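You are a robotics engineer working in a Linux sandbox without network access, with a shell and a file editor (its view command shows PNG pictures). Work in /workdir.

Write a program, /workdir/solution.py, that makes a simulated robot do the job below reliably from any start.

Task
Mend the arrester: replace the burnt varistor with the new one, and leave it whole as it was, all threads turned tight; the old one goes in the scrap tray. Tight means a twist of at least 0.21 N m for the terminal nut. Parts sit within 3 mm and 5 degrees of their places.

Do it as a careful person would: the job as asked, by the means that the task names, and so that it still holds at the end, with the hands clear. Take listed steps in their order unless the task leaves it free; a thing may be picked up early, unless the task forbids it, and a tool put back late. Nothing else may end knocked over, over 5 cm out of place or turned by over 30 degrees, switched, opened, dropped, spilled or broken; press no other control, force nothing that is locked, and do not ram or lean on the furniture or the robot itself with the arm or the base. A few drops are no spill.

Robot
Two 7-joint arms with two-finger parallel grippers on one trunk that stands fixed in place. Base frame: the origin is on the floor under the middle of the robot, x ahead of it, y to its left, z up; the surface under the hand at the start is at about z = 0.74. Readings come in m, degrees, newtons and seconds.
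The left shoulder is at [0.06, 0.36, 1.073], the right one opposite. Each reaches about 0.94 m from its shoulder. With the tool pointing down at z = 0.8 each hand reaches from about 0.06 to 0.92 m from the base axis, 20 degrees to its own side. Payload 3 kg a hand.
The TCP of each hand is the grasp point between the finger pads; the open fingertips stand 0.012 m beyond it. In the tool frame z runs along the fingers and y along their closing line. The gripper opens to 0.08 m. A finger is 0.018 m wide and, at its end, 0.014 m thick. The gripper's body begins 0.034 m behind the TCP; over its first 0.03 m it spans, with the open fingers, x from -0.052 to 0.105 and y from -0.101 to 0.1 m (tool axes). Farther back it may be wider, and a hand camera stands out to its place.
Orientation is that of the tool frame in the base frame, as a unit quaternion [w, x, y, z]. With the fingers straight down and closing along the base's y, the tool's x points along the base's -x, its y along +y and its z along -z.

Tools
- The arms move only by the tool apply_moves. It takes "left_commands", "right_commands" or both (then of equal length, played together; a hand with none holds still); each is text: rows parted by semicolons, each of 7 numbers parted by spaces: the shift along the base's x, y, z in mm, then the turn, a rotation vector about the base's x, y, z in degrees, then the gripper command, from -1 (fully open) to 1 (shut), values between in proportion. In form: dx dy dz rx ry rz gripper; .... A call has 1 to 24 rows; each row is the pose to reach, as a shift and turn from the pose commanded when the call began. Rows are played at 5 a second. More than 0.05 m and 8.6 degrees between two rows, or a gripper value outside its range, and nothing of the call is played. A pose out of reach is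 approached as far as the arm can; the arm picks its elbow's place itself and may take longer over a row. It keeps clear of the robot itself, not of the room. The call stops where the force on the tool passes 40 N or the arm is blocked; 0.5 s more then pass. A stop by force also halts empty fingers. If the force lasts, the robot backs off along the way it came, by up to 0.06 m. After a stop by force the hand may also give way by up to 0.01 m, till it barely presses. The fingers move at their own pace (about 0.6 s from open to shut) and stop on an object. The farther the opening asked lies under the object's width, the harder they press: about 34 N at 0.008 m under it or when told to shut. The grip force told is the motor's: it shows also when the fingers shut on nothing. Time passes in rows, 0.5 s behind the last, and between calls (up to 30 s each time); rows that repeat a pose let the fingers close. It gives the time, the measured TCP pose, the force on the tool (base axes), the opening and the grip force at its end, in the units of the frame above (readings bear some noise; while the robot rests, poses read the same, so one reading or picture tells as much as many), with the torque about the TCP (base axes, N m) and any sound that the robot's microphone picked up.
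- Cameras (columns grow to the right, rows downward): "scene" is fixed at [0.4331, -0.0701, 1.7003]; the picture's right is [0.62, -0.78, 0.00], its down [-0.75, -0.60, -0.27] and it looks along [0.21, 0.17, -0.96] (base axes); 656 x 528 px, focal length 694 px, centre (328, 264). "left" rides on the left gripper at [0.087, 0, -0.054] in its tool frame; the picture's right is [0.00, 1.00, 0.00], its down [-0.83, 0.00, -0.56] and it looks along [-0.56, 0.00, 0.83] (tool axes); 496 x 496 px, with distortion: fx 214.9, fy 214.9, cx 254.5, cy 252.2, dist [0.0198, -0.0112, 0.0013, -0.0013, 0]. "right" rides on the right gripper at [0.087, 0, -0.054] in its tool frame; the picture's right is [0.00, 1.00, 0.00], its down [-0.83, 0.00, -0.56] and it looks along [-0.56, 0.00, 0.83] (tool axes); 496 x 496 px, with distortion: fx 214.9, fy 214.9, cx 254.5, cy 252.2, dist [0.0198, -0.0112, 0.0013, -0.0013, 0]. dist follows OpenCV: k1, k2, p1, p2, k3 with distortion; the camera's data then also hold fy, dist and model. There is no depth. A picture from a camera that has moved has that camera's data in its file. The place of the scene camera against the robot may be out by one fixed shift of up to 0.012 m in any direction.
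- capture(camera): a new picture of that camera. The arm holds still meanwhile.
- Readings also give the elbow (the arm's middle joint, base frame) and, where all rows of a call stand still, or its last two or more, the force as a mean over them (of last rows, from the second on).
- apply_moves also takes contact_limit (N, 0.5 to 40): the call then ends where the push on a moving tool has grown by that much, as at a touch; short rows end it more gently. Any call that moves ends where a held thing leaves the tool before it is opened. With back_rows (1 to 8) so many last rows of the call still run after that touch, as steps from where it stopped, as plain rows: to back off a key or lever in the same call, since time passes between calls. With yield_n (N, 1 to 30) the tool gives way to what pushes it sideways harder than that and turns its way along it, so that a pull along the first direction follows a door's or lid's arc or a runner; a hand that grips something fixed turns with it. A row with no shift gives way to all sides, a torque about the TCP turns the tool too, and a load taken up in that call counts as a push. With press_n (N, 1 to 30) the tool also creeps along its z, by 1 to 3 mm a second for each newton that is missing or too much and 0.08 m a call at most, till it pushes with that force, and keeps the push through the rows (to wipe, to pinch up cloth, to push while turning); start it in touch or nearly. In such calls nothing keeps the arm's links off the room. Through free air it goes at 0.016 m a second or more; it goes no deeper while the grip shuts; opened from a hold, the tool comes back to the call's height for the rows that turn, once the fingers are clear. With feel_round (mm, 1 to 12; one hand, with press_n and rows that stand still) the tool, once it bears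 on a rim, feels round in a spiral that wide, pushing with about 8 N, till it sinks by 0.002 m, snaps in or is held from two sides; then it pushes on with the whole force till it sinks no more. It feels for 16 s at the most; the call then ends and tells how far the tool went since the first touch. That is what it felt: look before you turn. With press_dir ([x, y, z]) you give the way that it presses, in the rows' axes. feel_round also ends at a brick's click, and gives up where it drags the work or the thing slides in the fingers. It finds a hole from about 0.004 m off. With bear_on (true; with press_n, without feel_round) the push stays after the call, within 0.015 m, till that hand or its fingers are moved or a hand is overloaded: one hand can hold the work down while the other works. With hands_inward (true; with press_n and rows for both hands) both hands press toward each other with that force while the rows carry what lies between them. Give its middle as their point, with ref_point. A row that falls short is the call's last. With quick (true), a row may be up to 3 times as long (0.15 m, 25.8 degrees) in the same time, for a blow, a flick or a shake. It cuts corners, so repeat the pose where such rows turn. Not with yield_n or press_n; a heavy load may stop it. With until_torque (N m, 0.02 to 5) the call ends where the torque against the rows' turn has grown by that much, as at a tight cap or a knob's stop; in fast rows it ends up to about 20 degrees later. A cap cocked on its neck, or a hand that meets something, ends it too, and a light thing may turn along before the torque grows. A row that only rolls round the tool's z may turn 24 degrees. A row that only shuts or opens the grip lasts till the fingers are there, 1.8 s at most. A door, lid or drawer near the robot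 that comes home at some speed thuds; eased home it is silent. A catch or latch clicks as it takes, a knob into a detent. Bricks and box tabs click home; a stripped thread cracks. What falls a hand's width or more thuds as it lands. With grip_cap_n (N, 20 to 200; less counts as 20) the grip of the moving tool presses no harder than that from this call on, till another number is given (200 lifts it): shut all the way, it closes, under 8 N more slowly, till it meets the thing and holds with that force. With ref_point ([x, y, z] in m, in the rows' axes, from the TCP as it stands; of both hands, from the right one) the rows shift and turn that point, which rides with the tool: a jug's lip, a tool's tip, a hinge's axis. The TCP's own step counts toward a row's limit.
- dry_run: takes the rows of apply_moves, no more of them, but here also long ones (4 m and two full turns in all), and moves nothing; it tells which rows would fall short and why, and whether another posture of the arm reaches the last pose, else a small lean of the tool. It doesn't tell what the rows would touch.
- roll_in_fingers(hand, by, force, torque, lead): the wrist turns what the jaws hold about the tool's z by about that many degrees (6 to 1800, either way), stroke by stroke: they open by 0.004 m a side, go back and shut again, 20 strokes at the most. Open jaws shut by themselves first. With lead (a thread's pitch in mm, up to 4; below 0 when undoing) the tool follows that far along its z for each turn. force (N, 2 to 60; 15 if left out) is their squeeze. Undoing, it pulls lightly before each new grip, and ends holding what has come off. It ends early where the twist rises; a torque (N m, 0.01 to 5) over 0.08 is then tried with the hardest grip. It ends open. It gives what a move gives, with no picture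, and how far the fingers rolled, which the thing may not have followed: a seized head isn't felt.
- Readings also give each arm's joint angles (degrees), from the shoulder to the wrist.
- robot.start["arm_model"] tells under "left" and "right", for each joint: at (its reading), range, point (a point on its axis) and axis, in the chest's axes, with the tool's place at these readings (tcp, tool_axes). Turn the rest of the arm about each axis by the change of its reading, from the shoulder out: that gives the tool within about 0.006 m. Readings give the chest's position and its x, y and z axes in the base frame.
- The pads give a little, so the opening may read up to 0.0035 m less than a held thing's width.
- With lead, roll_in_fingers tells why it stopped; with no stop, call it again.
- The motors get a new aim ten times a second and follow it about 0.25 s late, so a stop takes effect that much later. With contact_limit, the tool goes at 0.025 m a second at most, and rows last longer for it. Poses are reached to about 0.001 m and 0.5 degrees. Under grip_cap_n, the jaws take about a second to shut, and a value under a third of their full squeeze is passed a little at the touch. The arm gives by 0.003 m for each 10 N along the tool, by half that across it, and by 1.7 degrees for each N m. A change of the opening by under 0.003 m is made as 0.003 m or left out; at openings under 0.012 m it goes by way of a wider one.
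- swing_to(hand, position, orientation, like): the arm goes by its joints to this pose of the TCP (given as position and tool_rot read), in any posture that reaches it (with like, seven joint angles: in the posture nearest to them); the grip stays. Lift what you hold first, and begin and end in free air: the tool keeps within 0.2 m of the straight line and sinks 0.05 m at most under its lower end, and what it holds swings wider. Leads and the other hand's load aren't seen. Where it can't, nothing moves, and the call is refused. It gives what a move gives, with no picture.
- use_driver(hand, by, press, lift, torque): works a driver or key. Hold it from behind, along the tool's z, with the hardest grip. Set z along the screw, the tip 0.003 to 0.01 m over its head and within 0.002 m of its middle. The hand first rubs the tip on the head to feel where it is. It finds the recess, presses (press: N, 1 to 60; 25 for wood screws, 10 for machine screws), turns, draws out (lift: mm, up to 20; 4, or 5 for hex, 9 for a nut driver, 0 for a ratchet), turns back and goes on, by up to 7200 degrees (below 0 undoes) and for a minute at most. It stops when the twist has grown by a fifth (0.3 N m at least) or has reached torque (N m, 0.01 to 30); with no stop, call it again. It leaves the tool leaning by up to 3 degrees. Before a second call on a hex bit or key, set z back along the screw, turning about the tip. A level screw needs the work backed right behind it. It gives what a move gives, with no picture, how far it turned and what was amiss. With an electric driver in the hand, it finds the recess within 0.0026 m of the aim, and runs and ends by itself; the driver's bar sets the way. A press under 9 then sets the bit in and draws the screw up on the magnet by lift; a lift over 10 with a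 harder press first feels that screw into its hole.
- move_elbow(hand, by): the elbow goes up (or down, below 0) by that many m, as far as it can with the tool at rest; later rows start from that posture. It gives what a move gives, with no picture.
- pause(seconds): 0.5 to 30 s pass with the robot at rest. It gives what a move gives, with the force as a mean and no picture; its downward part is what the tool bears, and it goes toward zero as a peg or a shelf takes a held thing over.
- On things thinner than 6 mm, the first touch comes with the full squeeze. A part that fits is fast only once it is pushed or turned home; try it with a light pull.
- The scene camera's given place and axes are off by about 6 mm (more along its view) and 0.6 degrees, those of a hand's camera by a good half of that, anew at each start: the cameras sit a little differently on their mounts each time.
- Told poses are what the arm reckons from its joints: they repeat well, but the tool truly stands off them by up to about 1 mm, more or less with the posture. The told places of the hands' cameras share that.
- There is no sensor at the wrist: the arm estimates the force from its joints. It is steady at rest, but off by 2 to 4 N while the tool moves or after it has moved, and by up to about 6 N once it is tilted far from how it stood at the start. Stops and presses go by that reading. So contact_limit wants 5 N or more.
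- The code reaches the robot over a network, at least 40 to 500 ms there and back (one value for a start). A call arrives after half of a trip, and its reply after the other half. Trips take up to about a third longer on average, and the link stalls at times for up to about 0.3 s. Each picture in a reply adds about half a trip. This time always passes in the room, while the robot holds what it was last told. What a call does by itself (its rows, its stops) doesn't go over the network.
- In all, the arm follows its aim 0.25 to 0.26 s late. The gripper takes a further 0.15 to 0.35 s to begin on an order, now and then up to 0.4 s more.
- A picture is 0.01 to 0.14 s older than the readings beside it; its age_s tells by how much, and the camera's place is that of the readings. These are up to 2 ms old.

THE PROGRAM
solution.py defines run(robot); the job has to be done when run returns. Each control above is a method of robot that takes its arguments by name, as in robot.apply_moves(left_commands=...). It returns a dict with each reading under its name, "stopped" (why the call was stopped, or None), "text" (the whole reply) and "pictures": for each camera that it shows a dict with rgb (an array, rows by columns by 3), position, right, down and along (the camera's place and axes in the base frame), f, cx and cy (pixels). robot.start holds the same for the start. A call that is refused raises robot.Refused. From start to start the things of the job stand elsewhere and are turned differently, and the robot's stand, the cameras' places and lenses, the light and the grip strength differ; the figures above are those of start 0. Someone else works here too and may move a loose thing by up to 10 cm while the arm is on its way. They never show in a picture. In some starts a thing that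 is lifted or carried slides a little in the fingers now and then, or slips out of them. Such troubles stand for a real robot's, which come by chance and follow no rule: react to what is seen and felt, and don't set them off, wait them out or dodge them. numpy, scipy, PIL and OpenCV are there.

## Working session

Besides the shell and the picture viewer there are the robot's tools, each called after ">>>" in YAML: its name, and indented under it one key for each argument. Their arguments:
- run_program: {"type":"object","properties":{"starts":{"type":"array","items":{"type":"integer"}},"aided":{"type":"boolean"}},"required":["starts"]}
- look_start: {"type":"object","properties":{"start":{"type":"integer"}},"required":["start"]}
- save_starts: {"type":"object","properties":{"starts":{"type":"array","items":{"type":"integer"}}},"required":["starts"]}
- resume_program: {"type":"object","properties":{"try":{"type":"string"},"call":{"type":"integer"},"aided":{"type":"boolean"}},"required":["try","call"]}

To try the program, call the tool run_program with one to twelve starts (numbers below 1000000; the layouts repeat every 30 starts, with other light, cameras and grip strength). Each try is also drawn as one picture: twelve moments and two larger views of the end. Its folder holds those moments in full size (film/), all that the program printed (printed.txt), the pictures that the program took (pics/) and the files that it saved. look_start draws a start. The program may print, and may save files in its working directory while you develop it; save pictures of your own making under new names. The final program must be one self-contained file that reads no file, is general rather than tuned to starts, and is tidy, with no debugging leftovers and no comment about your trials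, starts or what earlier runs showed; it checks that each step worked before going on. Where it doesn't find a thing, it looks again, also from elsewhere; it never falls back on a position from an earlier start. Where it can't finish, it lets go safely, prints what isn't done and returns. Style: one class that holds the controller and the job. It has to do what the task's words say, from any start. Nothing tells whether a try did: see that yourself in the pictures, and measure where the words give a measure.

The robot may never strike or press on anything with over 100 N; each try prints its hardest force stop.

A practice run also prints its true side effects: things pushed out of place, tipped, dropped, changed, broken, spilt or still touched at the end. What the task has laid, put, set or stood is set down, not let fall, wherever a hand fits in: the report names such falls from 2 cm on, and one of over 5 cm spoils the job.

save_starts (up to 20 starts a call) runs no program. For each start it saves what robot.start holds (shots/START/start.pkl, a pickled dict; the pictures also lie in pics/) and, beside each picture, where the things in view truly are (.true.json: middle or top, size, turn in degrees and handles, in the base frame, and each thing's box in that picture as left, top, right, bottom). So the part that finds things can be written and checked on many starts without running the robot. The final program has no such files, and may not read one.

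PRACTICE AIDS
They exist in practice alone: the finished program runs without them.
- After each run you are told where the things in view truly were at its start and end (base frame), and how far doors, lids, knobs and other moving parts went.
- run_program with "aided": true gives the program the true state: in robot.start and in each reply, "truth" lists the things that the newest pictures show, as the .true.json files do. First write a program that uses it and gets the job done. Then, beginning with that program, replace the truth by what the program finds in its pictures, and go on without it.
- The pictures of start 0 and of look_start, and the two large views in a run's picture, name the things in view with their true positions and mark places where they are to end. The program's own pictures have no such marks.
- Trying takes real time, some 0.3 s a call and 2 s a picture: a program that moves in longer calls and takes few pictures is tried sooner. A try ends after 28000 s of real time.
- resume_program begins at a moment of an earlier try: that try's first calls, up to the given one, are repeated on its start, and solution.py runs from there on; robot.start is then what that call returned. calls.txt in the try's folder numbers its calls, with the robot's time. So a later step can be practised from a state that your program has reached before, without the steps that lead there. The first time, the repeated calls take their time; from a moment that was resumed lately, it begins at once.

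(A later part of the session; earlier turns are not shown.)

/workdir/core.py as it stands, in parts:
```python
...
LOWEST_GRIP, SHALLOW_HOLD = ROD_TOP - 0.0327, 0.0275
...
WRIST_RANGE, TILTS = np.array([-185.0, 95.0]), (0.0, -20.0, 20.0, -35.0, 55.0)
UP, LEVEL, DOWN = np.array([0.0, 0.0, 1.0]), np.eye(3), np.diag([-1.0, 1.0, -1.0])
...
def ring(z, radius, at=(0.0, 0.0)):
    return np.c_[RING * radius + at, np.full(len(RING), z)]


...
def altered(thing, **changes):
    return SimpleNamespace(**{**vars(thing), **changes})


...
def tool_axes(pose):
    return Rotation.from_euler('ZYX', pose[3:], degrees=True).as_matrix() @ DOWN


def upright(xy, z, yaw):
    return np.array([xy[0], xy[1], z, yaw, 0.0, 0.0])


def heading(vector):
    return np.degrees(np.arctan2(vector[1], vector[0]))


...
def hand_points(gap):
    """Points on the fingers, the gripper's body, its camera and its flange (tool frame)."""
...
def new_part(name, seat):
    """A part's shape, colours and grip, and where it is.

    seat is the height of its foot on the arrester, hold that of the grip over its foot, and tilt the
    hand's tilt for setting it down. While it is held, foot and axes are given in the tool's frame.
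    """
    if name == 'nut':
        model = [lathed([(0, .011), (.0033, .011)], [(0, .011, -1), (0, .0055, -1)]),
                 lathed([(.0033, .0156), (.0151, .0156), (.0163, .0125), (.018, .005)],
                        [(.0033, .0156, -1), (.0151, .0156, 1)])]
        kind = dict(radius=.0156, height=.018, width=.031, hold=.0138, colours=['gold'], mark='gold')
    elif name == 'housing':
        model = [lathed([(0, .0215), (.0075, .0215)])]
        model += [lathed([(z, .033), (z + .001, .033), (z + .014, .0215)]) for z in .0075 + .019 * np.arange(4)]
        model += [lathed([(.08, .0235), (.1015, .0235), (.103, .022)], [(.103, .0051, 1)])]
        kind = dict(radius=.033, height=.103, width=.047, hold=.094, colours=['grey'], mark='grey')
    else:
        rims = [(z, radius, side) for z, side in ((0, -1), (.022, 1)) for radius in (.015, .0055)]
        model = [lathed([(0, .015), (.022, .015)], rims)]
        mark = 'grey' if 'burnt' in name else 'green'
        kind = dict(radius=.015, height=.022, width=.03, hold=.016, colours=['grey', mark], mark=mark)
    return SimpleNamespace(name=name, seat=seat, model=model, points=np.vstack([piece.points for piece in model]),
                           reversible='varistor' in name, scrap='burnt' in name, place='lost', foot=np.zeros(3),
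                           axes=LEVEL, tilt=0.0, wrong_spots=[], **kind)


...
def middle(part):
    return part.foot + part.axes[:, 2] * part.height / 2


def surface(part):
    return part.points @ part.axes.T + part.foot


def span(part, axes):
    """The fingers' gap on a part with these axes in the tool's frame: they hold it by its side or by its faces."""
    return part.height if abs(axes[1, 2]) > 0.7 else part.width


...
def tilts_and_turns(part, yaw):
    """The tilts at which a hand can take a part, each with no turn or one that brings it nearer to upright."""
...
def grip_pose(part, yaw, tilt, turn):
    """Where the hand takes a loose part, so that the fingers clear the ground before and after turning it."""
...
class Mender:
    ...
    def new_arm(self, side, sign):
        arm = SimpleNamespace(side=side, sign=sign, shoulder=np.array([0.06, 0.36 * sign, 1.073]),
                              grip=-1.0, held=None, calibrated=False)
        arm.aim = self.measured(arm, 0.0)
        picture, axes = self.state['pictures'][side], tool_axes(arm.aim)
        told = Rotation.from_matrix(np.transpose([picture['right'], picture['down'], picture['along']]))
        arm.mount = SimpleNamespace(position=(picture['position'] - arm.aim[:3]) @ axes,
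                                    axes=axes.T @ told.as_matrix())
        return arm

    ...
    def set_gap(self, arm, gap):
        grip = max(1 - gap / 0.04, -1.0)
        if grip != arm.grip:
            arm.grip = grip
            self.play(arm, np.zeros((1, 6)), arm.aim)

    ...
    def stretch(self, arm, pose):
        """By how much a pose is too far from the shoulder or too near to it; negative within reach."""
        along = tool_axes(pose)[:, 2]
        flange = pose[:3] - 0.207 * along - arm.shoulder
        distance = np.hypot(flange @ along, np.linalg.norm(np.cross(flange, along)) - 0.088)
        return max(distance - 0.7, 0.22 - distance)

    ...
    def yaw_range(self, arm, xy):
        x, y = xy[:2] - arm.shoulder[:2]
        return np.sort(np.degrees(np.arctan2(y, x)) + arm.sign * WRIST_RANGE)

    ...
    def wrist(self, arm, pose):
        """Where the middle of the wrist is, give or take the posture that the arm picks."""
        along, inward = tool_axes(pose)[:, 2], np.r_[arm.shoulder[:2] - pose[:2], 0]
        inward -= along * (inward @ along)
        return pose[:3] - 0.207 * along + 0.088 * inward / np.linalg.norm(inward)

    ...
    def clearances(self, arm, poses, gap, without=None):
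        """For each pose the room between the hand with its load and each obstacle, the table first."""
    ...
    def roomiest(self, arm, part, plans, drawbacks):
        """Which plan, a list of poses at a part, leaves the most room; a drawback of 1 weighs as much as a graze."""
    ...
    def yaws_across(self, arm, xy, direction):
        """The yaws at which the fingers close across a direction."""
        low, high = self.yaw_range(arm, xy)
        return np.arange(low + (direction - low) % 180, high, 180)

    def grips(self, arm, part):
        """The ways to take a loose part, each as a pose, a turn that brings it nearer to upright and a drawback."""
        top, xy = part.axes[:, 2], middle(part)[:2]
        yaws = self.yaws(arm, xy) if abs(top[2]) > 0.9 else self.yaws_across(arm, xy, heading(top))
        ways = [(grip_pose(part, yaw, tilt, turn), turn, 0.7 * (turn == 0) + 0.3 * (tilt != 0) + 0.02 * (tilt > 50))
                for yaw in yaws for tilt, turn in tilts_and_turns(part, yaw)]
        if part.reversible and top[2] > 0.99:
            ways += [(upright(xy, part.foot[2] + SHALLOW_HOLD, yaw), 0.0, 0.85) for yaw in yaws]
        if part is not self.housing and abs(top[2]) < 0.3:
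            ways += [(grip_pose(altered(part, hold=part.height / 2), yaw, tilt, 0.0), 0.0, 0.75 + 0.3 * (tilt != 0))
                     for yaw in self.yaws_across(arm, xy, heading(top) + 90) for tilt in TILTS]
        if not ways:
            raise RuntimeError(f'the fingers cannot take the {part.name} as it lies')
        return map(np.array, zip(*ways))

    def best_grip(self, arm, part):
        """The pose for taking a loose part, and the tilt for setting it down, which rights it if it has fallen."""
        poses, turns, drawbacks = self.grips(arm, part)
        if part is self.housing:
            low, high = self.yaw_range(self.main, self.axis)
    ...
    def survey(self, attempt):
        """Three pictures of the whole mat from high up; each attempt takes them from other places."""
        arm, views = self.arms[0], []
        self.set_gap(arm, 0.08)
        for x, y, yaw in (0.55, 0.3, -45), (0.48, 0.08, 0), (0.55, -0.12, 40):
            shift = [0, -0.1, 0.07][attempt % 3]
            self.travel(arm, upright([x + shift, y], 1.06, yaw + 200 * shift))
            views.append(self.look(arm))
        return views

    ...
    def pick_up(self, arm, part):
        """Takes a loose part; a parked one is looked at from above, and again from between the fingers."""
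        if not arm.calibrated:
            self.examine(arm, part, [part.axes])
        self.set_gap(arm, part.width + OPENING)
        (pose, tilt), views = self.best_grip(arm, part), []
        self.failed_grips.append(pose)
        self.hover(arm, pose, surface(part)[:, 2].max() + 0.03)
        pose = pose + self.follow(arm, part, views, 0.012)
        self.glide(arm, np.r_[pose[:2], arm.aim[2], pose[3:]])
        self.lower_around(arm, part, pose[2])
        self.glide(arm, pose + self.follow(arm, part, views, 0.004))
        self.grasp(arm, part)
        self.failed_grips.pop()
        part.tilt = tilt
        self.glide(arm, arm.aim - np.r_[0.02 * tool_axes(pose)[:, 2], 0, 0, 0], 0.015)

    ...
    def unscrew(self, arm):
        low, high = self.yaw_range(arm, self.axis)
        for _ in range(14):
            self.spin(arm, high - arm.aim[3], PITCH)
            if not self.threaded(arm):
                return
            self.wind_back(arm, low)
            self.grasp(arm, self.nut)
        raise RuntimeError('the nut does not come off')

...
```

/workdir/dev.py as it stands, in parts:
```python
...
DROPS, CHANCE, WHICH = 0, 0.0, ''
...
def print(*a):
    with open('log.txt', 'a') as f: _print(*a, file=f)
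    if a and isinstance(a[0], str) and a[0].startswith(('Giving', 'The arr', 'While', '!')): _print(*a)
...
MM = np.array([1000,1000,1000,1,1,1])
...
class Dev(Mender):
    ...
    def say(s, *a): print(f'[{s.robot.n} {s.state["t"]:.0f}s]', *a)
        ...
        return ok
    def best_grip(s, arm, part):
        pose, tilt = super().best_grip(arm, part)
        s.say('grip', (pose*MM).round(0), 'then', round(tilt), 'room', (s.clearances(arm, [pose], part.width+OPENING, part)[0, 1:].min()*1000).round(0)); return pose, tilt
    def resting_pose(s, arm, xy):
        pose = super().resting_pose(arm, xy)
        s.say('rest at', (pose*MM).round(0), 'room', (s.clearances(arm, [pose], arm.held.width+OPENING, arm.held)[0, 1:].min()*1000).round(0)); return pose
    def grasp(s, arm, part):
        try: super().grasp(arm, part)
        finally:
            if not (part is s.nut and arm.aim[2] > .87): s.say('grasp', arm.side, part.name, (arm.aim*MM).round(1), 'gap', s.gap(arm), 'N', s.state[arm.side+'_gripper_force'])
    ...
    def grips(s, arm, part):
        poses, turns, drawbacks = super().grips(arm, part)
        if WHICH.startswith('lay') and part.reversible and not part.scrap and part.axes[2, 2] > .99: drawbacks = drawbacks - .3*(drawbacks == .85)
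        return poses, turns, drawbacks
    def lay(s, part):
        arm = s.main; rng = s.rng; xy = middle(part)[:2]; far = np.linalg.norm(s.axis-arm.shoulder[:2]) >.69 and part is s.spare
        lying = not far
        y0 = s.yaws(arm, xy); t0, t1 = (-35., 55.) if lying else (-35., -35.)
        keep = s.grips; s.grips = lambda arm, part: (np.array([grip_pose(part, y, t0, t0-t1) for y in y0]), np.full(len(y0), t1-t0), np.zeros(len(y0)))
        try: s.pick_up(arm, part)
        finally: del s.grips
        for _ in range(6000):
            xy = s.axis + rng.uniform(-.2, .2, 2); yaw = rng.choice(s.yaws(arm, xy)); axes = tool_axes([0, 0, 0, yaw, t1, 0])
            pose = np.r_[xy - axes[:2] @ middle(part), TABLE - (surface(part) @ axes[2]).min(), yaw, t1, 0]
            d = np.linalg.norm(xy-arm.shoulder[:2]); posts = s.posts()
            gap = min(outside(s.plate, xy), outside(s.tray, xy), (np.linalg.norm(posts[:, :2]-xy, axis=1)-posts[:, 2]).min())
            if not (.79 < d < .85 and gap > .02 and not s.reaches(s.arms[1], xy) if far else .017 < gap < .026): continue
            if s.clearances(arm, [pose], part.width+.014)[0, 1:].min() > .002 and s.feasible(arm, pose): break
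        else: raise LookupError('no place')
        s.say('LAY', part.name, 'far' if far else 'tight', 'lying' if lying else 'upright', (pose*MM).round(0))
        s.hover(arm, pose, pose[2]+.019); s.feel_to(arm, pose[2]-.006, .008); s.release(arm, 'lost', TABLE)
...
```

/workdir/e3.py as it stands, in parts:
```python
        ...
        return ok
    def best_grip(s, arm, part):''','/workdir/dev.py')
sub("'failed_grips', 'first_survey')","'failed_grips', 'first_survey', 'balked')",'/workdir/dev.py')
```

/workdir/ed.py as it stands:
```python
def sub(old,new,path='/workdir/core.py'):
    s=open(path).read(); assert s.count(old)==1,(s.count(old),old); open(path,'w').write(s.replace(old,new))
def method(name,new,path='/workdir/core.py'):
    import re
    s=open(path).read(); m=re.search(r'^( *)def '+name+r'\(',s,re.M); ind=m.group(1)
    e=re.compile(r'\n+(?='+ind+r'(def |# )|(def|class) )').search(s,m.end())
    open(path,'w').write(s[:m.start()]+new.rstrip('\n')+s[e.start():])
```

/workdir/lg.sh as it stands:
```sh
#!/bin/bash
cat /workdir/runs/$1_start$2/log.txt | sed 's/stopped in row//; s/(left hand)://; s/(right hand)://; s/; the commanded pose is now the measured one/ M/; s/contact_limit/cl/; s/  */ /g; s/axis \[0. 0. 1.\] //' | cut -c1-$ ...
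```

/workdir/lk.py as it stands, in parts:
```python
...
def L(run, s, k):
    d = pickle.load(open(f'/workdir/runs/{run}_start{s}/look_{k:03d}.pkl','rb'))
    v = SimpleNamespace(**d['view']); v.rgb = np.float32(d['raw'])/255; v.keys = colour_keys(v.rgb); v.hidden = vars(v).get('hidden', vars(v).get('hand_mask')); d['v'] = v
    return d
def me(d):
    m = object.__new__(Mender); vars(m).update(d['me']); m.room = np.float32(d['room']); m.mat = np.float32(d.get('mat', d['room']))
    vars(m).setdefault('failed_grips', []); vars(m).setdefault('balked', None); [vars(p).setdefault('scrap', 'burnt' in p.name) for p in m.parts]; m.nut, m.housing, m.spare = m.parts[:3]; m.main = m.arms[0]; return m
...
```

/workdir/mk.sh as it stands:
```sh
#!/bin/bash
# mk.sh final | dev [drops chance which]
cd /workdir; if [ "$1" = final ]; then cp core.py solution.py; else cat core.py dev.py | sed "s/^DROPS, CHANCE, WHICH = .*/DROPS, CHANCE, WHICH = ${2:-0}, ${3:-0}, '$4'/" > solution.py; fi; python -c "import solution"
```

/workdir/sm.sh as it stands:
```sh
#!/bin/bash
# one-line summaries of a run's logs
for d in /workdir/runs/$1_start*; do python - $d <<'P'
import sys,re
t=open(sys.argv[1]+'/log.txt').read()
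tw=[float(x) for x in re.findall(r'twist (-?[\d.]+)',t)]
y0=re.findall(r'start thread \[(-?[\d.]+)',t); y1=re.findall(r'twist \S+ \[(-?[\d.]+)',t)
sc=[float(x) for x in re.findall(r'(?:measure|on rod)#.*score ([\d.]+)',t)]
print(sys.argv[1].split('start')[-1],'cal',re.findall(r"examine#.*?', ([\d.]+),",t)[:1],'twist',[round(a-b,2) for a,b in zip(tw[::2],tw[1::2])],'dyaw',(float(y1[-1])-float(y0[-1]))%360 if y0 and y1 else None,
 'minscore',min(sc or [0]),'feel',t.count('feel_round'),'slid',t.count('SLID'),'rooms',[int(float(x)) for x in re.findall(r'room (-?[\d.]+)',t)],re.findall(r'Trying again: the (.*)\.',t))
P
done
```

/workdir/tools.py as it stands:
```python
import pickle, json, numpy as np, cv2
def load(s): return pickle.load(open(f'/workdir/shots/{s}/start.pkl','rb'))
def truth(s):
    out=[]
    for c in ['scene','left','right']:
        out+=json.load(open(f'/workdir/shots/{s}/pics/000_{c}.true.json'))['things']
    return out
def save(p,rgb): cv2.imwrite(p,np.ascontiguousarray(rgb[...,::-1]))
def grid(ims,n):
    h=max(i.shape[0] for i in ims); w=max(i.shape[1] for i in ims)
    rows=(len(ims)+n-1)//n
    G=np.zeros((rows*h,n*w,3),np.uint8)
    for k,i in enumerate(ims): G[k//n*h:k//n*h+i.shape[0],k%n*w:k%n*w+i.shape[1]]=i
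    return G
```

>>> run_program:
  starts: [104,12,82,95,61,102,103,7]
  aided: true

```text
start 104: the program ran to its end; ended at 728 s after 391 calls; force stops 0; side effects: none; picture: runs/030_start104/film.png
truly, at the start (base frame, m): varistor middle [0.401, 0.118, 0.751], turned -7.0 degrees; arrester housing middle [0.5, 0.18, 0.815], turned -90.0 degrees; terminal nut middle [0.5, 0.18, 0.876], turned -90.0 degrees; scrap tray top [0.51, -0.044, 0.743], turned -82.0 degrees; blue capacitor middle [0.59, -0.22, 0.787], turned -102.0 degrees; spark guard middle [0.52, 0.615, 0.824], turned -90.0 degrees; support insulator middle [0.59, -0.3, 0.787], turned -82.0 degrees; tail resistor middle [0.505, -0.22, 0.787], turned -75.0 degrees; scrap tray middle [0.51, -0.044, 0.757], turned -82.0 degrees; yellow capacitor middle [0.59, -0.38, 0.787], turned -95.0 degrees; leaflet middle [0.78, 0.194, 0.873], turned -75.0 degrees; connecting cup middle [0.505, -0.3, 0.757], turned -105.0 degrees
truly, at the end (base frame, m): varistor middle [0.5, 0.18, 0.783], turned -90.0 degrees; varistor middle [0.5, 0.18, 0.805], turned -90.0 degrees; varistor middle [0.401, 0.118, 0.751], turned -7.0 degrees; varistor middle [0.5, 0.18, 0.849], turned -90.0 degrees; arrester housing middle [0.413, 0.02, 0.773], turned -177.0 degrees; terminal nut middle [0.46, 0.31, 0.749], turned -170.0 degrees; burnt varistor middle [0.5, 0.18, 0.827], turned -90.0 degrees; scrap tray top [0.517, -0.049, 0.743], turned -82.0 degrees; spark guard middle [0.52, 0.615, 0.824], turned -90.0 degrees; connecting cup middle [0.42, -0.38, 0.757], turned -90.0 degrees; dome nut middle [0.38, 0.58, 0.752], turned -90.0 degrees; connecting cup middle [0.505, -0.38, 0.757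], turned -80.0 degrees; yellow capacitor middle [0.59, -0.38, 0.787], turned -95.0 degrees; connecting cup middle [0.42, -0.3, 0.757], turned -70.0 degrees; connecting cup middle [0.505, -0.3, 0.757], turned -105.0 degrees; support insulator middle [0.59, -0.3, 0.787], turned -82.0 degrees
Giving up: the housing does not get to the table. Not done: open the arrester, scrap the burnt varistor, fit the new varistor, close the arrester, tighten the nut.

start 12: the program ran to its end; ended at 751 s after 411 calls; force stops 0; side effects: none; picture: runs/030_start12/film.png
truly, at the start (base frame, m): varistor middle [0.598, 0.093, 0.751], turned -71.0 degrees; arrester housing middle [0.7, 0.03, 0.815], turned -90.0 degrees; terminal nut middle [0.7, 0.03, 0.876], turned -90.0 degrees; scrap tray top [0.669, -0.147, 0.743], turned -92.0 degrees; scrap tray middle [0.669, -0.147, 0.757], turned -92.0 degrees; tail resistor middle [0.705, -0.37, 0.787], turned -75.0 degrees; blue capacitor middle [0.79, -0.37, 0.787], turned -102.0 degrees; connecting cup middle [0.62, -0.37, 0.757], turned -98.0 degrees; support insulator middle [0.79, -0.45, 0.787], turned -82.0 degrees; connecting cup middle [0.62, -0.45, 0.757], turned -70.0 degrees; connecting cup middle [0.705, -0.45, 0.757], turned -105.0 degrees; spark guard middle [0.72, 0.465, 0.824], turned -90.0 degrees; yellow capacitor middle [0.79, -0.53, 0.787], turned -95.0 degrees; connecting cup middle [0.62, -0.53, 0.757], turned -90.0 degrees; connecting cup middle [0.705, -0.53, 0.757], turned -80.0 degrees; dome nut middle [0.58, 0.43, 0.752], turned -90.0 degrees
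truly, at the end (base frame, m): arrester housing middle [0.7, 0.03, 0.815], turned -97.0 degrees; terminal nut middle [0.7, 0.03, 0.876], turned 85.0 degrees; burnt varistor middle [0.67, -0.146, 0.754], turned 49.0 degrees; scrap tray top [0.669, -0.147, 0.743], turned -92.0 degrees; dome nut middle [0.58, 0.43, 0.752], turned -90.0 degrees; dome nut middle [0.58, 0.505, 0.752], turned -90.0 degrees; connecting cup middle [0.62, -0.45, 0.757], turned -70.0 degrees; spark guard middle [0.72, 0.465, 0.824], turned -90.0 degrees; connecting cup middle [0.62, -0.37, 0.757], turned -98.0 degrees; connecting cup middle [0.62, -0.53, 0.757], turned -90.0 degrees
The arrester is mended.

start 82: the program ran to its end; ended at 579 s after 307 calls; force stops 0; side effects: none; picture: runs/030_start82/film.png
truly, at the start (base frame, m): varistor middle [0.597, 0.183, 0.751], turned -111.0 degrees; arrester housing middle [0.7, 0.18, 0.815], turned -90.0 degrees; terminal nut middle [0.7, 0.18, 0.876], turned -90.0 degrees; scrap tray top [0.667, -0.007, 0.743], turned -87.0 degrees; scrap tray middle [0.667, -0.007, 0.757], turned -87.0 degrees; connecting cup middle [0.62, -0.22, 0.757], turned -98.0 degrees
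truly, at the end (base frame, m): arrester housing middle [0.7, 0.18, 0.815], turned -90.0 degrees; terminal nut middle [0.7, 0.18, 0.876], turned 106.0 degrees; burnt varistor middle [0.667, -0.007, 0.754], turned -78.0 degrees; scrap tray top [0.668, -0.008, 0.743], turned -87.0 degrees; dome nut middle [0.58, 0.58, 0.752], turned -90.0 degrees; connecting cup middle [0.62, -0.38, 0.757], turned -90.0 degrees
The arrester is mended.

start 95: the program ran to its end; ended at 397 s after 236 calls; force stops 0; side effects: arr housing on the floor; picture: runs/030_start95/film.png
truly, at the start (base frame, m): varistor middle [0.725, 0.24, 0.751], turned -155.0 degrees; arrester housing middle [0.7, 0.13, 0.815], turned -90.0 degrees; terminal nut middle [0.7, 0.13, 0.876], turned -90.0 degrees; scrap tray top [0.651, -0.088, 0.743], turned -99.0 degrees; dome nut middle [0.58, 0.53, 0.752], turned -90.0 degrees; spark guard middle [0.72, 0.565, 0.824], turned -90.0 degrees; scrap tray middle [0.651, -0.088, 0.757], turned -99.0 degrees; dome nut middle [0.58, 0.605, 0.752], turned -90.0 degrees; connecting cup middle [0.62, -0.27, 0.757], turned -98.0 degrees; tail resistor middle [0.705, -0.27, 0.787], turned -75.0 degrees
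truly, at the end (base frame, m): varistor middle [0.7, 0.13, 0.783], turned -90.0 degrees; varistor middle [0.7, 0.13, 0.805], turned -90.0 degrees; varistor middle [0.725, 0.24, 0.751], turned -155.0 degrees; varistor middle [0.7, 0.13, 0.849], turned -90.0 degrees; arrester housing middle [0.488, 0.432, 0.033], turned -140.0 degrees; terminal nut middle [0.64, 0.25, 0.749], turned -149.0 degrees; burnt varistor middle [0.7, 0.13, 0.827], turned -90.0 degrees; scrap tray top [0.651, -0.088, 0.743], turned -99.0 degrees; dome nut middle [0.58, 0.53, 0.752], turned -90.0 degrees; connecting cup middle [0.62, -0.43, 0.757], turned -90.0 degrees; connecting cup middle [0.62, -0.35, 0.757], turned -70.0 degrees; spark guard middle [0.72, 0.565, 0.824], turned -90.0 degrees
Giving up: the housing is nowhere to be seen. Not done: open the arrester, scrap the burnt varistor, fit the new varistor, close the arrester, tighten the nut.

start 61: the program ran to its end; ended at 1015 s after 558 calls; force stops 0; side effects: none; picture: runs/030_start61/film.png
truly, at the start (base frame, m): varistor middle [0.77, 0.05, 0.751], turned -35.0 degrees; arrester housing middle [0.7, -0.02, 0.815], turned -90.0 degrees; terminal nut middle [0.7, -0.02, 0.876], turned -90.0 degrees; scrap tray top [0.708, -0.22, 0.743], turned -129.0 degrees; spark guard middle [0.72, 0.415, 0.824], turned -90.0 degrees; dome nut middle [0.58, 0.38, 0.752], turned -90.0 degrees; connecting cup middle [0.62, -0.42, 0.757], turned -98.0 degrees; dome nut middle [0.58, 0.455, 0.752], turned -90.0 degrees; scrap tray middle [0.708, -0.22, 0.757], turned -129.0 degrees
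truly, at the end (base frame, m): arrester housing middle [0.7, -0.02, 0.815], turned -4.0 degrees; terminal nut middle [0.7, -0.02, 0.876], turned 107.0 degrees; burnt varistor middle [0.715, -0.222, 0.754], turned 111.0 degrees; scrap tray top [0.71, -0.22, 0.743], turned -129.0 degrees; dome nut middle [0.58, 0.455, 0.752], turned -90.0 degrees; dome nut middle [0.58, 0.38, 0.752], turned -90.0 degrees; connecting cup middle [0.62, -0.42, 0.757], turned -98.0 degrees; connecting cup middle [0.62, -0.5, 0.757], turned -70.0 degrees; spark guard middle [0.72, 0.415, 0.824], turned -90.0 degrees; connecting cup middle [0.62, -0.58, 0.757], turned -90.0 degrees
The arrester is mended.

start 102: the program ran to its end; ended at 633 s after 391 calls; force stops 0; side effects: none; picture: runs/030_start102/film.png
truly, at the start (base frame, m): varistor middle [0.598, 0.093, 0.751], turned -71.0 degrees; arrester housing middle [0.7, 0.03, 0.815], turned -90.0 degrees; terminal nut middle [0.7, 0.03, 0.876], turned -90.0 degrees; scrap tray top [0.669, -0.147, 0.743], turned -92.0 degrees; scrap tray middle [0.669, -0.147, 0.757], turned -92.0 degrees; spark guard middle [0.72, 0.465, 0.824], turned -90.0 degrees; connecting cup middle [0.62, -0.37, 0.757], turned -98.0 degrees; tail resistor middle [0.705, -0.37, 0.787], turned -75.0 degrees
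truly, at the end (base frame, m): arrester housing middle [0.7, 0.03, 0.815], turned -179.0 degrees; terminal nut middle [0.7, 0.03, 0.876], turned 73.0 degrees; burnt varistor middle [0.671, -0.149, 0.754], turned -170.0 degrees; scrap tray top [0.669, -0.147, 0.743], turned -92.0 degrees; connecting cup middle [0.62, -0.45, 0.757], turned -70.0 degrees; connecting cup middle [0.62, -0.37, 0.757], turned -98.0 degrees; connecting cup middle [0.62, -0.53, 0.757], turned -90.0 degrees
The arrester is mended.

start 103: the program ran to its end; ended at 699 s after 344 calls; force stops 0; side effects: none; picture: runs/030_start103/film.png
truly, at the start (base frame, m): varistor middle [0.749, 0.14, 0.751], turned -54.0 degrees; arrester housing middle [0.7, 0.03, 0.815], turned -90.0 degrees; terminal nut middle [0.7, 0.03, 0.876], turned -90.0 degrees; scrap tray top [0.723, -0.189, 0.743], turned -57.0 degrees; connecting cup middle [0.62, -0.37, 0.757], turned -98.0 degrees; tail resistor middle [0.705, -0.37, 0.787], turned -75.0 degrees; scrap tray middle [0.723, -0.189, 0.757], turned -57.0 degrees; dome nut middle [0.58, 0.43, 0.752], turned -90.0 degrees
truly, at the end (base frame, m): arrester housing middle [0.701, 0.03, 0.815], turned -103.0 degrees; terminal nut middle [0.7, 0.03, 0.876], turned 111.0 degrees; burnt varistor middle [0.73, -0.195, 0.754], turned -10.0 degrees; scrap tray top [0.724, -0.189, 0.743], turned -57.0 degrees; dome nut middle [0.58, 0.43, 0.752], turned -90.0 degrees; connecting cup middle [0.62, -0.45, 0.757], turned -70.0 degrees; spark guard middle [0.72, 0.465, 0.824], turned -90.0 degrees; connecting cup middle [0.62, -0.37, 0.757], turned -98.0 degrees; connecting cup middle [0.62, -0.53, 0.757], turned -90.0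 degrees
The arrester is mended.

start 7: the program ran to its end; ended at 682 s after 374 calls; force stops 0; side effects: none; picture: runs/030_start7/film.png
truly, at the start (base frame, m): varistor middle [0.551, 0.124, 0.751], turned -71.0 degrees; arrester housing middle [0.5, -0.02, 0.815], turned -90.0 degrees; terminal nut middle [0.5, -0.02, 0.876], turned -90.0 degrees; scrap tray top [0.423, -0.168, 0.743], turned -104.0 degrees; tail resistor middle [0.505, -0.42, 0.787], turned -75.0 degrees; blue capacitor middle [0.59, -0.42, 0.787], turned -102.0 degrees; spark guard middle [0.52, 0.415, 0.824], turned -90.0 degrees; leaflet middle [0.745, -0.131, 0.873], turned -81.0 degrees; support insulator middle [0.59, -0.5, 0.787], turned -82.0 degrees; scrap tray middle [0.423, -0.168, 0.757], turned -104.0 degrees; connecting cup middle [0.42, -0.42, 0.757], turned -98.0 degrees; connecting cup middle [0.505, -0.5, 0.757], turned -105.0 degrees; dome nut middle [0.38, 0.38, 0.752], turned -90.0 degrees; connecting cup middle [0.42, -0.5, 0.757], turned -70.0 degrees
truly, at the end (base frame, m): arrester housing middle [0.5, -0.02, 0.815], turned -154.0 degrees; terminal nut middle [0.5, -0.02, 0.876], turned 87.0 degrees; burnt varistor middle [0.423, -0.17, 0.754], turned -40.0 degrees; scrap tray top [0.424, -0.169, 0.743], turned -104.0 degrees; spark guard middle [0.52, 0.415, 0.824], turned -90.0 degrees; tail resistor middle [0.505, -0.42, 0.787], turned -75.0 degrees; connecting cup middle [0.42, -0.42, 0.757], turned -98.0 degrees; connecting cup middle [0.42, -0.5, 0.757], turned -70.0 degrees; dome nut middle [0.38, 0.38, 0.752], turned -90.0 degrees; connecting cup middle [0.505, -0.5, 0.757], turned -105.0 degrees; blue capacitor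 middle [0.59, -0.42, 0.787], turned -102.0 degrees; support insulator middle [0.59, -0.5, 0.787], turned -82.0 degrees; connecting cup middle [0.42, -0.58, 0.757], turned -90.0 degrees; connecting cup middle [0.505, -0.58, 0.757], turned -80.0 degrees; yellow capacitor middle [0.59, -0.58, 0.787], turned -95.0 degrees
The arrester is mended.
```

```bash
cd /workdir && ./sm.sh 030 | cut -c1-420; grep -h 'fit tray\|DROP' runs/030*/log.txt | cut -c1-150; ./lg.sh 030 104 | grep -v 'play {.cl' | sed -n 6,50p | cut -c1-170
```

```text
102 cal ['0.81'] twist [0.49] dyaw 95.0 minscore 0.64 feel 0 slid 0 rooms [30, 65, -3, 75, 42, 43, 92, 62, 27, 40, 28, 7, 8, 27, 24, 72, 39] ['housing slipped out of the fingers']
103 cal ['0.81'] twist [0.34] dyaw 100.0 minscore 0.59 feel 0 slid 1 rooms [26, 66, 14, 76, 22, 33, 31, 7, 7, 21, 26, 56, 44] ['housing slipped out of the fingers']
104 cal ['0.74'] twist [] dyaw None minscore 0.8 feel 0 slid 0 rooms [44, 47, -1, -1, -1, 0, 0, 0, -1, -2, -2, -2, -2] ['housing slipped out of the fingers', 'fingers met something over the housing', 'fingers met something over the housing', 'fingers met something over the housing', 'fingers met something over the housing', 'fingers met something over the housing', 'fingers met something over the housing', 'fingers m
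12 cal ['0.76'] twist [0.38] dyaw 108.0 minscore 0.59 feel 0 slid 0 rooms [31, 76, 41, 46, 60, 36, 12, 59, 28, 39, 30, 7, 7, 9, 25, 42, 39] ['housing slipped out of the fingers', 'varistor slipped out of the fingers']
61 cal ['0.81'] twist [0.47] dyaw 107.0 minscore 0.68 feel 0 slid 0 rooms [37, 63, 26, 30, 31, 7, 7, 12, 32, 63, -9, -9, -9, -11, 86, 87, 75, 74, 95, 97, 35, 35, 28, 21, 56, 31, 37] ['housing slipped out of the fingers', 'fingers met something over the housing', 'fingers met something over the housing', 'fingers met something over the housing']
7 cal ['0.84'] twist [0.53] dyaw 107.0 minscore 0.61 feel 0 slid 0 rooms [26, 62, -1, 3, 45, 44, 51, 30, 8, 8, 35, 31, 43, 65, 37] ['housing slipped out of the fingers', 'fingers met something over the housing', 'varistor has moved']
82 cal ['0.75'] twist [0.4] dyaw 110.0 minscore 0.7 feel 0 slid 0 rooms [39, 64, 12, 48, 26, 8, 8, 24, 27, 70, 39] ['housing slipped out of the fingers']
95 cal ['0.79'] twist [] dyaw None minscore 0.93 feel 0 slid 0 rooms [26, 54] ['housing slipped out of the fingers', 'housing was not where it seemed to be', 'housing was not where it seemed to be', 'housing was not where it seemed to be', 'housing was not where it seemed to be', 'right hand did not get where it was sent', 'right hand did not get where it was sent', 'right hand did not get where it was sent', 'housin
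[85 149s] DROP housing [569. 254. 870. -92. -50.   0.]
[244 390s] fit tray#37 True 0.72 red 1.0 [ 1. -1.] [ 400.  450. 1120.    0.   -0.   -0.] [ 669. -147.  801.  150.   -0.    0.]
[85 185s] DROP housing [598.  -2. 870. -72. -43.   0.]
[197 400s] fit tray#29 True 0.58 red 0.99 [ 6. -6.] [ 400.  450. 1120.    0.   -0.   -0.] [ 729. -195.  801.    7.    0.    0.]
[86 175s] DROP housing [412.  30. 855. -87.  39.   0.]
[85 169s] DROP housing [569. 245. 845. -92. -43.   0.]
[261 483s] fit tray#43 True 0.68 red 1.0 [] [ 400.  450. 1120.    0.   -0.   -0.] [ 670. -146.  801.  -30.    0.    0.]
[143 270s] fit tray#19 True 0.39 red 0.84 [ 6. -2.] [ 400.  450. 1120.    0.    0.   -0.] [ 714. -222.  801.   77.    0.    0.]
[197 366s] DROP housing [606. -34. 885.  10.  40.   0.]
[85 164s] DROP housing [381.  -3. 890. -86.  40.   0.]
[224 414s] fit tray#33 True 0.98 red 1.0 [-2. -1.] [ 425. -170.  812.   34.    0.   -0.] [ 400. -450. 1120.    0.   -0.    0.]
[85 172s] DROP housing [588. 372. 845. -81.  45.   0.]
[164 314s] fit tray#22 True 0.94 red 1.0 [1. 1.] [ 672.   -7.  813. -131.   -0.    0.] [ 400. -450. 1120.   -0.   -0.    0.]
[85 152s] DROP housing [616. 104. 885. -65.  45.   0.]
[75 151s] measure#8 nut True [460.5 310.6 749. ] 0/-168 score 0.8 err [0.5 0.6 0. ] tilt 0 yaw -170
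[75 151s] == carry housing arrester -> table
[81 165s] grasp left housing [500.2 179.1 858. -87.4 0. 0. ] gap 0.047 N 32.0
[82 167s] rest at [370. -40. 834. -87. 0. 0.] room 47.0
[86 175s] DROP housing [412. 30. 855. -87. 39. 0.]
Trying again: the housing slipped out of the fingers.
[98 193s] sighting#11 housing [0.41 0.02] 0.96 err [ 0.7 -2. -23. ] tilt 90 yaw -177
[109 206s] examine#15 left housing [413. 18.3 772.2] [('89/-87', 0.55, 112), ('83/101', 0.28, -195)] err [ 0. -1.7 -0.8] tilt 90 yaw -177
[109 206s] == carry housing astray -> table
[110 212s] grip [415. -24. 773. -87. 0. 0.] then 0 room -1.0
Trying again: the fingers met something over the housing.
[122 238s] sighting#18 housing [0.41 0.02] 0.96 err [ 0.6 -2.3 -23. ] tilt 90 yaw -177
[133 252s] examine#22 left housing [413.1 18. 772.1] [('89/-87', 0.58, 143), ('84/101', 0.27, -202)] err [ 0.1 -2. -0.9] tilt 90 yaw -177
[133 252s] == carry housing astray -> table
[135 258s] grip [416. -24. 773. -87. 20. 0.] then 20 room -1.0
Trying again: the fingers met something over the housing.
[149 286s] sighting#25 housing [0.41 0.02] 0.96 err [ 0.4 -1.1 -23. ] tilt 90 yaw -177
[160 300s] examine#29 left housing [413.2 18.2 772.4] [('89/-87', 0.56, 121), ('83/102', 0.28, -199)] err [ 0.2 -1.8 -0.6] tilt 90 yaw -177
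[160 300s] == carry housing astray -> table
[161 306s] grip [415. -24. 773. -87. 0. 0.] then 0 room -1.0
Trying again: the fingers met something over the housing.
[173 330s] sighting#32 housing [0.41 0.02] 0.96 err [ 0.3 0.4 -23. ] tilt 90 yaw -177
[184 344s] examine#36 left housing [413.3 18.1 772.4] [('89/-87', 0.58, 140), ('83/102', 0.26, -219)] err [ 0.3 -1.9 -0.6] tilt 90 yaw -177
[184 344s] == carry housing astray -> table
[186 349s] grip [416. -24. 773. -87. 20. 0.] then 20 room -0.0
Trying again: the fingers met something over the housing.
[200 377s] sighting#39 housing [0.41 0.02] 0.97 err [ 0.6 -0.4 -23. ] tilt 90 yaw -177
[211 391s] examine#43 left housing [413. 17.9 772.1] [('89/-87', 0.59, 145), ('84/102', 0.27, -197)] err [ 0. -2.1 -0.9] tilt 90 yaw -177
[211 391s] == carry housing astray -> table
[212 396s] grip [416. -25. 773. -87. 0. 0.] then 0 room -0.0
Trying again: the fingers met something over the housing.
[224 421s] sighting#46 housing [0.41 0.02] 0.96 err [ 0.5 -0.4 -23. ] tilt 90 yaw -177
[235 436s] examine#50 left housing [412.8 18. 772.1] [('90/-87', 0.57, 131), ('84/101', 0.28, -195)] err [-0.2 -2. -0.9] tilt 90 yaw -177
[235 436s] == carry housing astray -> table
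[237 442s] grip [415. -24. 772. -87. 20. 0.] then 20 room -0.0
Trying again: the fingers met something over the housing.
[251 469s] sighting#53 housing [0.41 0.02] 0.96 err [ 0.6 -0.7 -23. ] tilt 90 yaw -177
[262 483s] examine#57 left housing [413.2 18. 771.9] [('89/-87', 0.57, 129), ('84/101', 0.27, -206)] err [ 0.2 -2. -1.1] tilt 90 yaw -177
[262 483s] == carry housing astray -> table
[263 489s] grip [415. -24. 772. -87. 0. 0.] then 0 room -1.0
Trying again: the fingers met something over the housing.
[275 513s] sighting#60 housing [0.41 0.02] 0.96 err [ 0.2 0.6 -23. ] tilt 90 yaw -177
[286 527s] examine#64 left housing [413.2 18.1 771.7] [('89/-87', 0.56, 118), ('85/101', 0.29, -179)] err [ 0.2 -1.9 -1.3] tilt 90 yaw -177
[286 527s] == carry housing astray -> table
[288 533s] grip [415. -24. 773. -87. 20. 0.] then 20 room -2.0
```

```bash
cd /workdir && cp core.py core_v5a.py && grep -n 'span\|OPENING\|roomiest\|clearances\|\.width' core.py | cut -c1-150
```

```text
23:PITCH, TIGHT, OPENING = 0.0015, 0.21, 0.019
315:def span(part, axes):
317:    return part.height if abs(axes[1, 2]) > 0.7 else part.width
440:        if part and ('left the tool' in stopped or self.gap(arm) < span(part, part.axes) - 0.006):
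533:                    things += [(*centre, radius, top - 0.032), (*centre, part.width / 2, top)]
538:    def clearances(self, arm, poses, gap, without=None):
566:    def roomiest(self, arm, part, plans, drawbacks):
568:        room = np.maximum(self.clearances(arm, np.vstack(plans), part.width + OPENING, part)[:, 1:], -0.3)
605:        k = self.roomiest(arm, part, poses[:, None], drawbacks)
625:        return plans[self.roomiest(arm, part, plans, drawbacks)][0]
631:        while self.clearances(arm, poses, self.gap(arm)).min() < margin and poses[0, 2] < ROOM_TOP + 0.04:
866:        self.set_gap(arm, part.width + OPENING)
868:            self.set_gap(arm, part.width - 0.008)
869:        met = abs(self.gap(arm) - part.width) < 0.004
922:        if abs(self.gap(arm) - span(part, axes.T @ part.axes) + 0.001) > 0.003:
923:            self.set_gap(arm, part.width + OPENING)
939:        self.set_gap(arm, part.width + 0.014)
965:        self.set_gap(arm, part.width + OPENING)
983:        self.set_gap(arm, part.width + OPENING)
1011:        self.set_gap(arm, self.nut.width + 0.008)
1052:        self.travel(arm, ways[self.roomiest(arm, part, ways, detours)][0])
```

```bash
cd /workdir && cat > e4.py <<'E'
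from ed import *
sub('''def span(part, axes):
    """The fingers' gap on a part with these axes in the tool's frame: they hold it by its side or by its faces."""
    return part.height if abs(axes[1, 2]) > 0.7 else part.width


''','')
sub('''PITCH, TIGHT, OPENING = 0.0015, 0.21, 0.019
''','''SHEDS = 0.0075 + 0.019 * np.arange(4)
PITCH, TIGHT, OPENING, NARROW_OPENING, WIDEST = 0.0015, 0.21, 0.019, 0.011, 0.08
''')
sub('''(z + .014, .0215)]) for z in .0075 + .019 * np.arange(4)]''','''(z + .014, .0215)]) for z in SHEDS]''')
sub('''self.gap(arm) < span(part, part.axes) - 0.006''','''self.gap(arm) < arm.span - 0.006''')
sub('''grip=-1.0, held=None, calibrated=False)''','''grip=-1.0, held=None, span=0.0, calibrated=False)''')
sub('''        grip = max(1 - gap / 0.04, -1.0)''','''        grip = max(1 - 2 * gap / WIDEST, -1.0)''')
s=open('core.py').read().replace('self.set_gap(arm, 0.08)','self.set_gap(arm, WIDEST)'); open('core.py','w').write(s)
sub('''    def clearances(self, arm, poses, gap, without=None):
        """For each pose the room between the hand with its load and each obstacle, the table first."""
        shape, posts, result = hand_points(gap), self.posts(without), []
        if arm.held and not without:
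            shape = np.vstack([shape, surface(arm.held)[::3]])
        for pose in poses:
            points = np.vstack([shape @ tool_axes(pose).T + pose[:3], ring(-0.05, 0.05)[::6] + self.wrist(arm, pose)])
''','''    def clearances(self, arm, poses, gaps, without=None):
        """For each pose the room between the hand with its load and each obstacle, the table first."""
        load, posts, result = [surface(arm.held)[::3]] if arm.held and not without else [], self.posts(without), []
        for pose, gap in zip(poses, np.broadcast_to(gaps, len(poses))):
            hand = np.vstack([hand_points(min(gap, WIDEST)), *load]) @ tool_axes(pose).T + pose[:3]
            points = np.vstack([hand, ring(-0.05, 0.05)[::6] + self.wrist(arm, pose)])
''')
sub('''    def roomiest(self, arm, part, plans, drawbacks):''','''    def roomiest(self, arm, part, plans, drawbacks, gaps):''')
sub('''np.vstack(plans), part.width + OPENING, part)''','''np.vstack(plans), gaps, part)''')
method('grips','''    def grips(self, arm, part):
        """The ways to take a loose part, each as a pose, a turn toward upright, the width held and a drawback."""
        top, xy, lying = part.axes[:, 2], middle(part)[:2], abs(part.axes[2, 2]) < 0.3
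        yaws = self.yaws(arm, xy) if abs(top[2]) > 0.9 else self.yaws_across(arm, xy, heading(top))
        ways = [(grip_pose(part, yaw, tilt, turn), turn, part.width, 0.7 * (turn == 0) + 0.3 * (tilt != 0))
                for yaw in yaws for tilt, turn in tilts_and_turns(part, yaw)]
        if part.reversible and top[2] > 0.99:
            ways += [(upright(xy, part.foot[2] + SHALLOW_HOLD, yaw), 0.0, part.width, 0.85) for yaw in yaws]
        if lying and part is self.housing:
            ways += [(np.r_[part.foot + top * z + UP * 0.005, yaw, 0, 0], 0.0, 2 * part.radius, 0.8 + 9 * abs(z - 0.05))
                     for yaw in yaws for z in SHEDS]
        elif lying:
            centred = altered(part, hold=part.height / 2)
            ways += [(grip_pose(centred, yaw, tilt, 0.0), 0.0, part.height, 0.75 + 0.3 * (tilt != 0))
                     for yaw in self.yaws_across(arm, xy, heading(top) + 90) for tilt in TILTS]
        if not ways:
            raise RuntimeError(f'the fingers cannot take the {part.name} as it lies')
        return map(np.array, zip(*ways))
''')
method('best_grip','''    def best_grip(self, arm, part, opening):
        """The pose for taking a loose part, the width held, and the tilt for setting it down, which may right it."""
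        poses, turns, widths, drawbacks = self.grips(arm, part)
        drawbacks += 0.02 * (poses[:, 4] > 50)
        if part is self.housing:
            low, high = self.yaw_range(self.main, self.axis)
            drawbacks += 0.05 * ((poses[:, 3] - heading(part.axes[:, 0]) - low) % 360 > high - low)
        for failed in self.failed_grips:
            drawbacks += 2 * np.exp(-np.sum(((poses - failed) / np.repeat([0.008, 15], 3)) ** 2, axis=1))
        k = self.roomiest(arm, part, poses[:, None], drawbacks, widths + opening)
        if turns[k] == 0 and part.axes[2, 2] < 0.99:
            self.blocked_spots.append(middle(part)[:2])
        return poses[k], widths[k], poses[k, 4] + turns[k]
''')
sub('''self.roomiest(arm, part, plans, drawbacks)][0]''','''self.roomiest(arm, part, plans, drawbacks, arm.span + OPENING)][0]''')
sub('''self.roomiest(arm, part, ways, detours)][0])''','''self.roomiest(arm, part, ways, detours, arm.span)][0])''')
method('grasp','''    def grasp(self, arm, part, width):
        axes = tool_axes(arm.aim)
        self.set_gap(arm, 0.0)
        if abs(self.gap(arm) - width + 0.001) > 0.003:
            self.set_gap(arm, width + OPENING)
            part.place = 'lost'
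            raise LookupError(f'the fingers did not get hold of the {part.name}')
        arm.held, arm.span, part.place, self.balked = part, width, 'hand', None
        part.foot, part.axes = (part.foot - arm.aim[:3]) @ axes, axes.T @ part.axes
''')
sub('''        self.set_gap(arm, part.width + 0.014)''','''        self.set_gap(arm, arm.span + 0.014)''')
sub('''        self.set_gap(arm, part.width + OPENING)
        (pose, tilt), views = self.best_grip(arm, part), []
        self.failed_grips.append(pose)
''','''        opening, views = OPENING if part.place == 'table' else NARROW_OPENING, []
        pose, width, tilt = self.best_grip(arm, part, opening)
        self.failed_grips.append(pose)
        self.set_gap(arm, width + opening)
''')
sub('''        self.grasp(arm, part)
        self.failed_grips.pop()''','''        self.grasp(arm, part, width)
        self.failed_grips.pop()''')
sub('''        self.grasp(arm, part)
        if part is self.nut:''','''        self.grasp(arm, part, part.width)
        if part is self.nut:''')
s=open('core.py').read().replace('self.grasp(arm, self.nut)','self.grasp(arm, self.nut, self.nut.width)'); open('core.py','w').write(s)
D='/workdir/dev.py'
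sub('''    def best_grip(s, arm, part):
        pose, tilt = super().best_grip(arm, part)
        s.say('grip', (pose*MM).round(0), 'then', round(tilt), 'room', (s.clearances(arm, [pose], part.width+OPENING, part)[0, 1:].min()*1000).round(0)); return pose, tilt''','''    def best_grip(s, arm, part, opening):
        pose, width, tilt = super().best_grip(arm, part, opening)
        s.say('grip', arm.side, (pose*MM).round(0), 'w', round(width*1000), 'then', round(tilt), 'room', (s.clearances(arm, [pose], width+opening, part)[0, 1:].min()*1000).round(0)); return pose, width, tilt''',D)
sub('arm.held.width+OPENING','arm.span+OPENING',D)
sub('''    def grasp(s, arm, part):
        try: super().grasp(arm, part)''','''    def grasp(s, arm, part, width):
        try: super().grasp(arm, part, width)''',D)
sub('''        poses, turns, drawbacks = super().grips(arm, part)
''','''        poses, turns, widths, drawbacks = super().grips(arm, part)
        if part is s.housing and WHICH == 'housing' and widths.max() > .06 and not hasattr(s, 'shed'): s.shed = 1; drawbacks = drawbacks + 3*(widths < .06) + (widths > .06)*s.rng.uniform(0, .5, len(widths))
''',D)
sub("        return poses, turns, drawbacks\n","        return poses, turns, widths, drawbacks\n",D)
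sub("np.full(len(y0), t1-t0), np.zeros(len(y0)))","np.full(len(y0), t1-t0), np.full(len(y0), part.width), np.zeros(len(y0)))",D)
E
python e4.py && awk 'length>120{print FILENAME": "FNR}' core.py; ./mk.sh dev 1 0.9 housing; cat > t17.py <<'E'
from lk import *
for run,s,k in (('030',104,18),('030',61,0),('030',7,18),('030',102,0),('029',104,42),('029',95,40)):
    for k in ([k] if k else range(12,60)):
        d=L(run,s,k); m=me(d); p=m.spare if s==95 else m.housing
        if abs(p.axes[2,2])<.3 and p.place!='hand': break
    m.feasible=lambda arm,pose: m.stretch(arm,pose)<0
    m.failed_grips=[]
    for arm in m.arms:
        arm.held=None
        try: pose,w,t=m.best_grip(arm,p,NARROW_OPENING)
        except LookupError as e: print(e); continue
        print(run,s,k,arm.side,(pose*[1000,1000,1000,1,1,1]).round(0),w,t,m.clearances(arm,[pose],w+NARROW_OPENING,p)[0,1:].min().round(4))
E
python t17.py
```

```text
030 104 18 left [412.  43. 777. -87.   0.   0.] 0.066 0.0 0.0181
030 104 18 right [412.  43. 777.  93.   0.   0.] 0.066 0.0 0.0181
030 61 36 left [592. -13. 777.  11.   0.   0.] 0.066 0.0 0.0342
030 61 36 right [592. -13. 777.  11.   0.   0.] 0.066 0.0 0.0342
030 7 18 left [378.  31. 778. -85.   0.   0.] 0.066 0.0 0.0151
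030 7 18 right [378.  31. 778.  95.   0.   0.] 0.066 0.0 0.0151
030 102 16 left [ 491.  -74.  775. -203.   55.    0.] 0.047 -33.6519963737114 0.088
030 102 16 right [491. -74. 775. 157.  55.   0.] 0.047 -33.6519963737114 0.088
029 104 42 left [672. -40. 778. -33.   0.   0.] 0.066 0.0 0.0006
029 104 42 right [672. -40. 778. -33.   0.   0.] 0.066 0.0 0.0006
029 95 40 left [624. 208. 758. -38. -35.   0.] 0.03 53.76929304270817 -0.0001
029 95 40 right [630. 203. 758.  52. -20.   0.] 0.022 -20.0 -0.026
```

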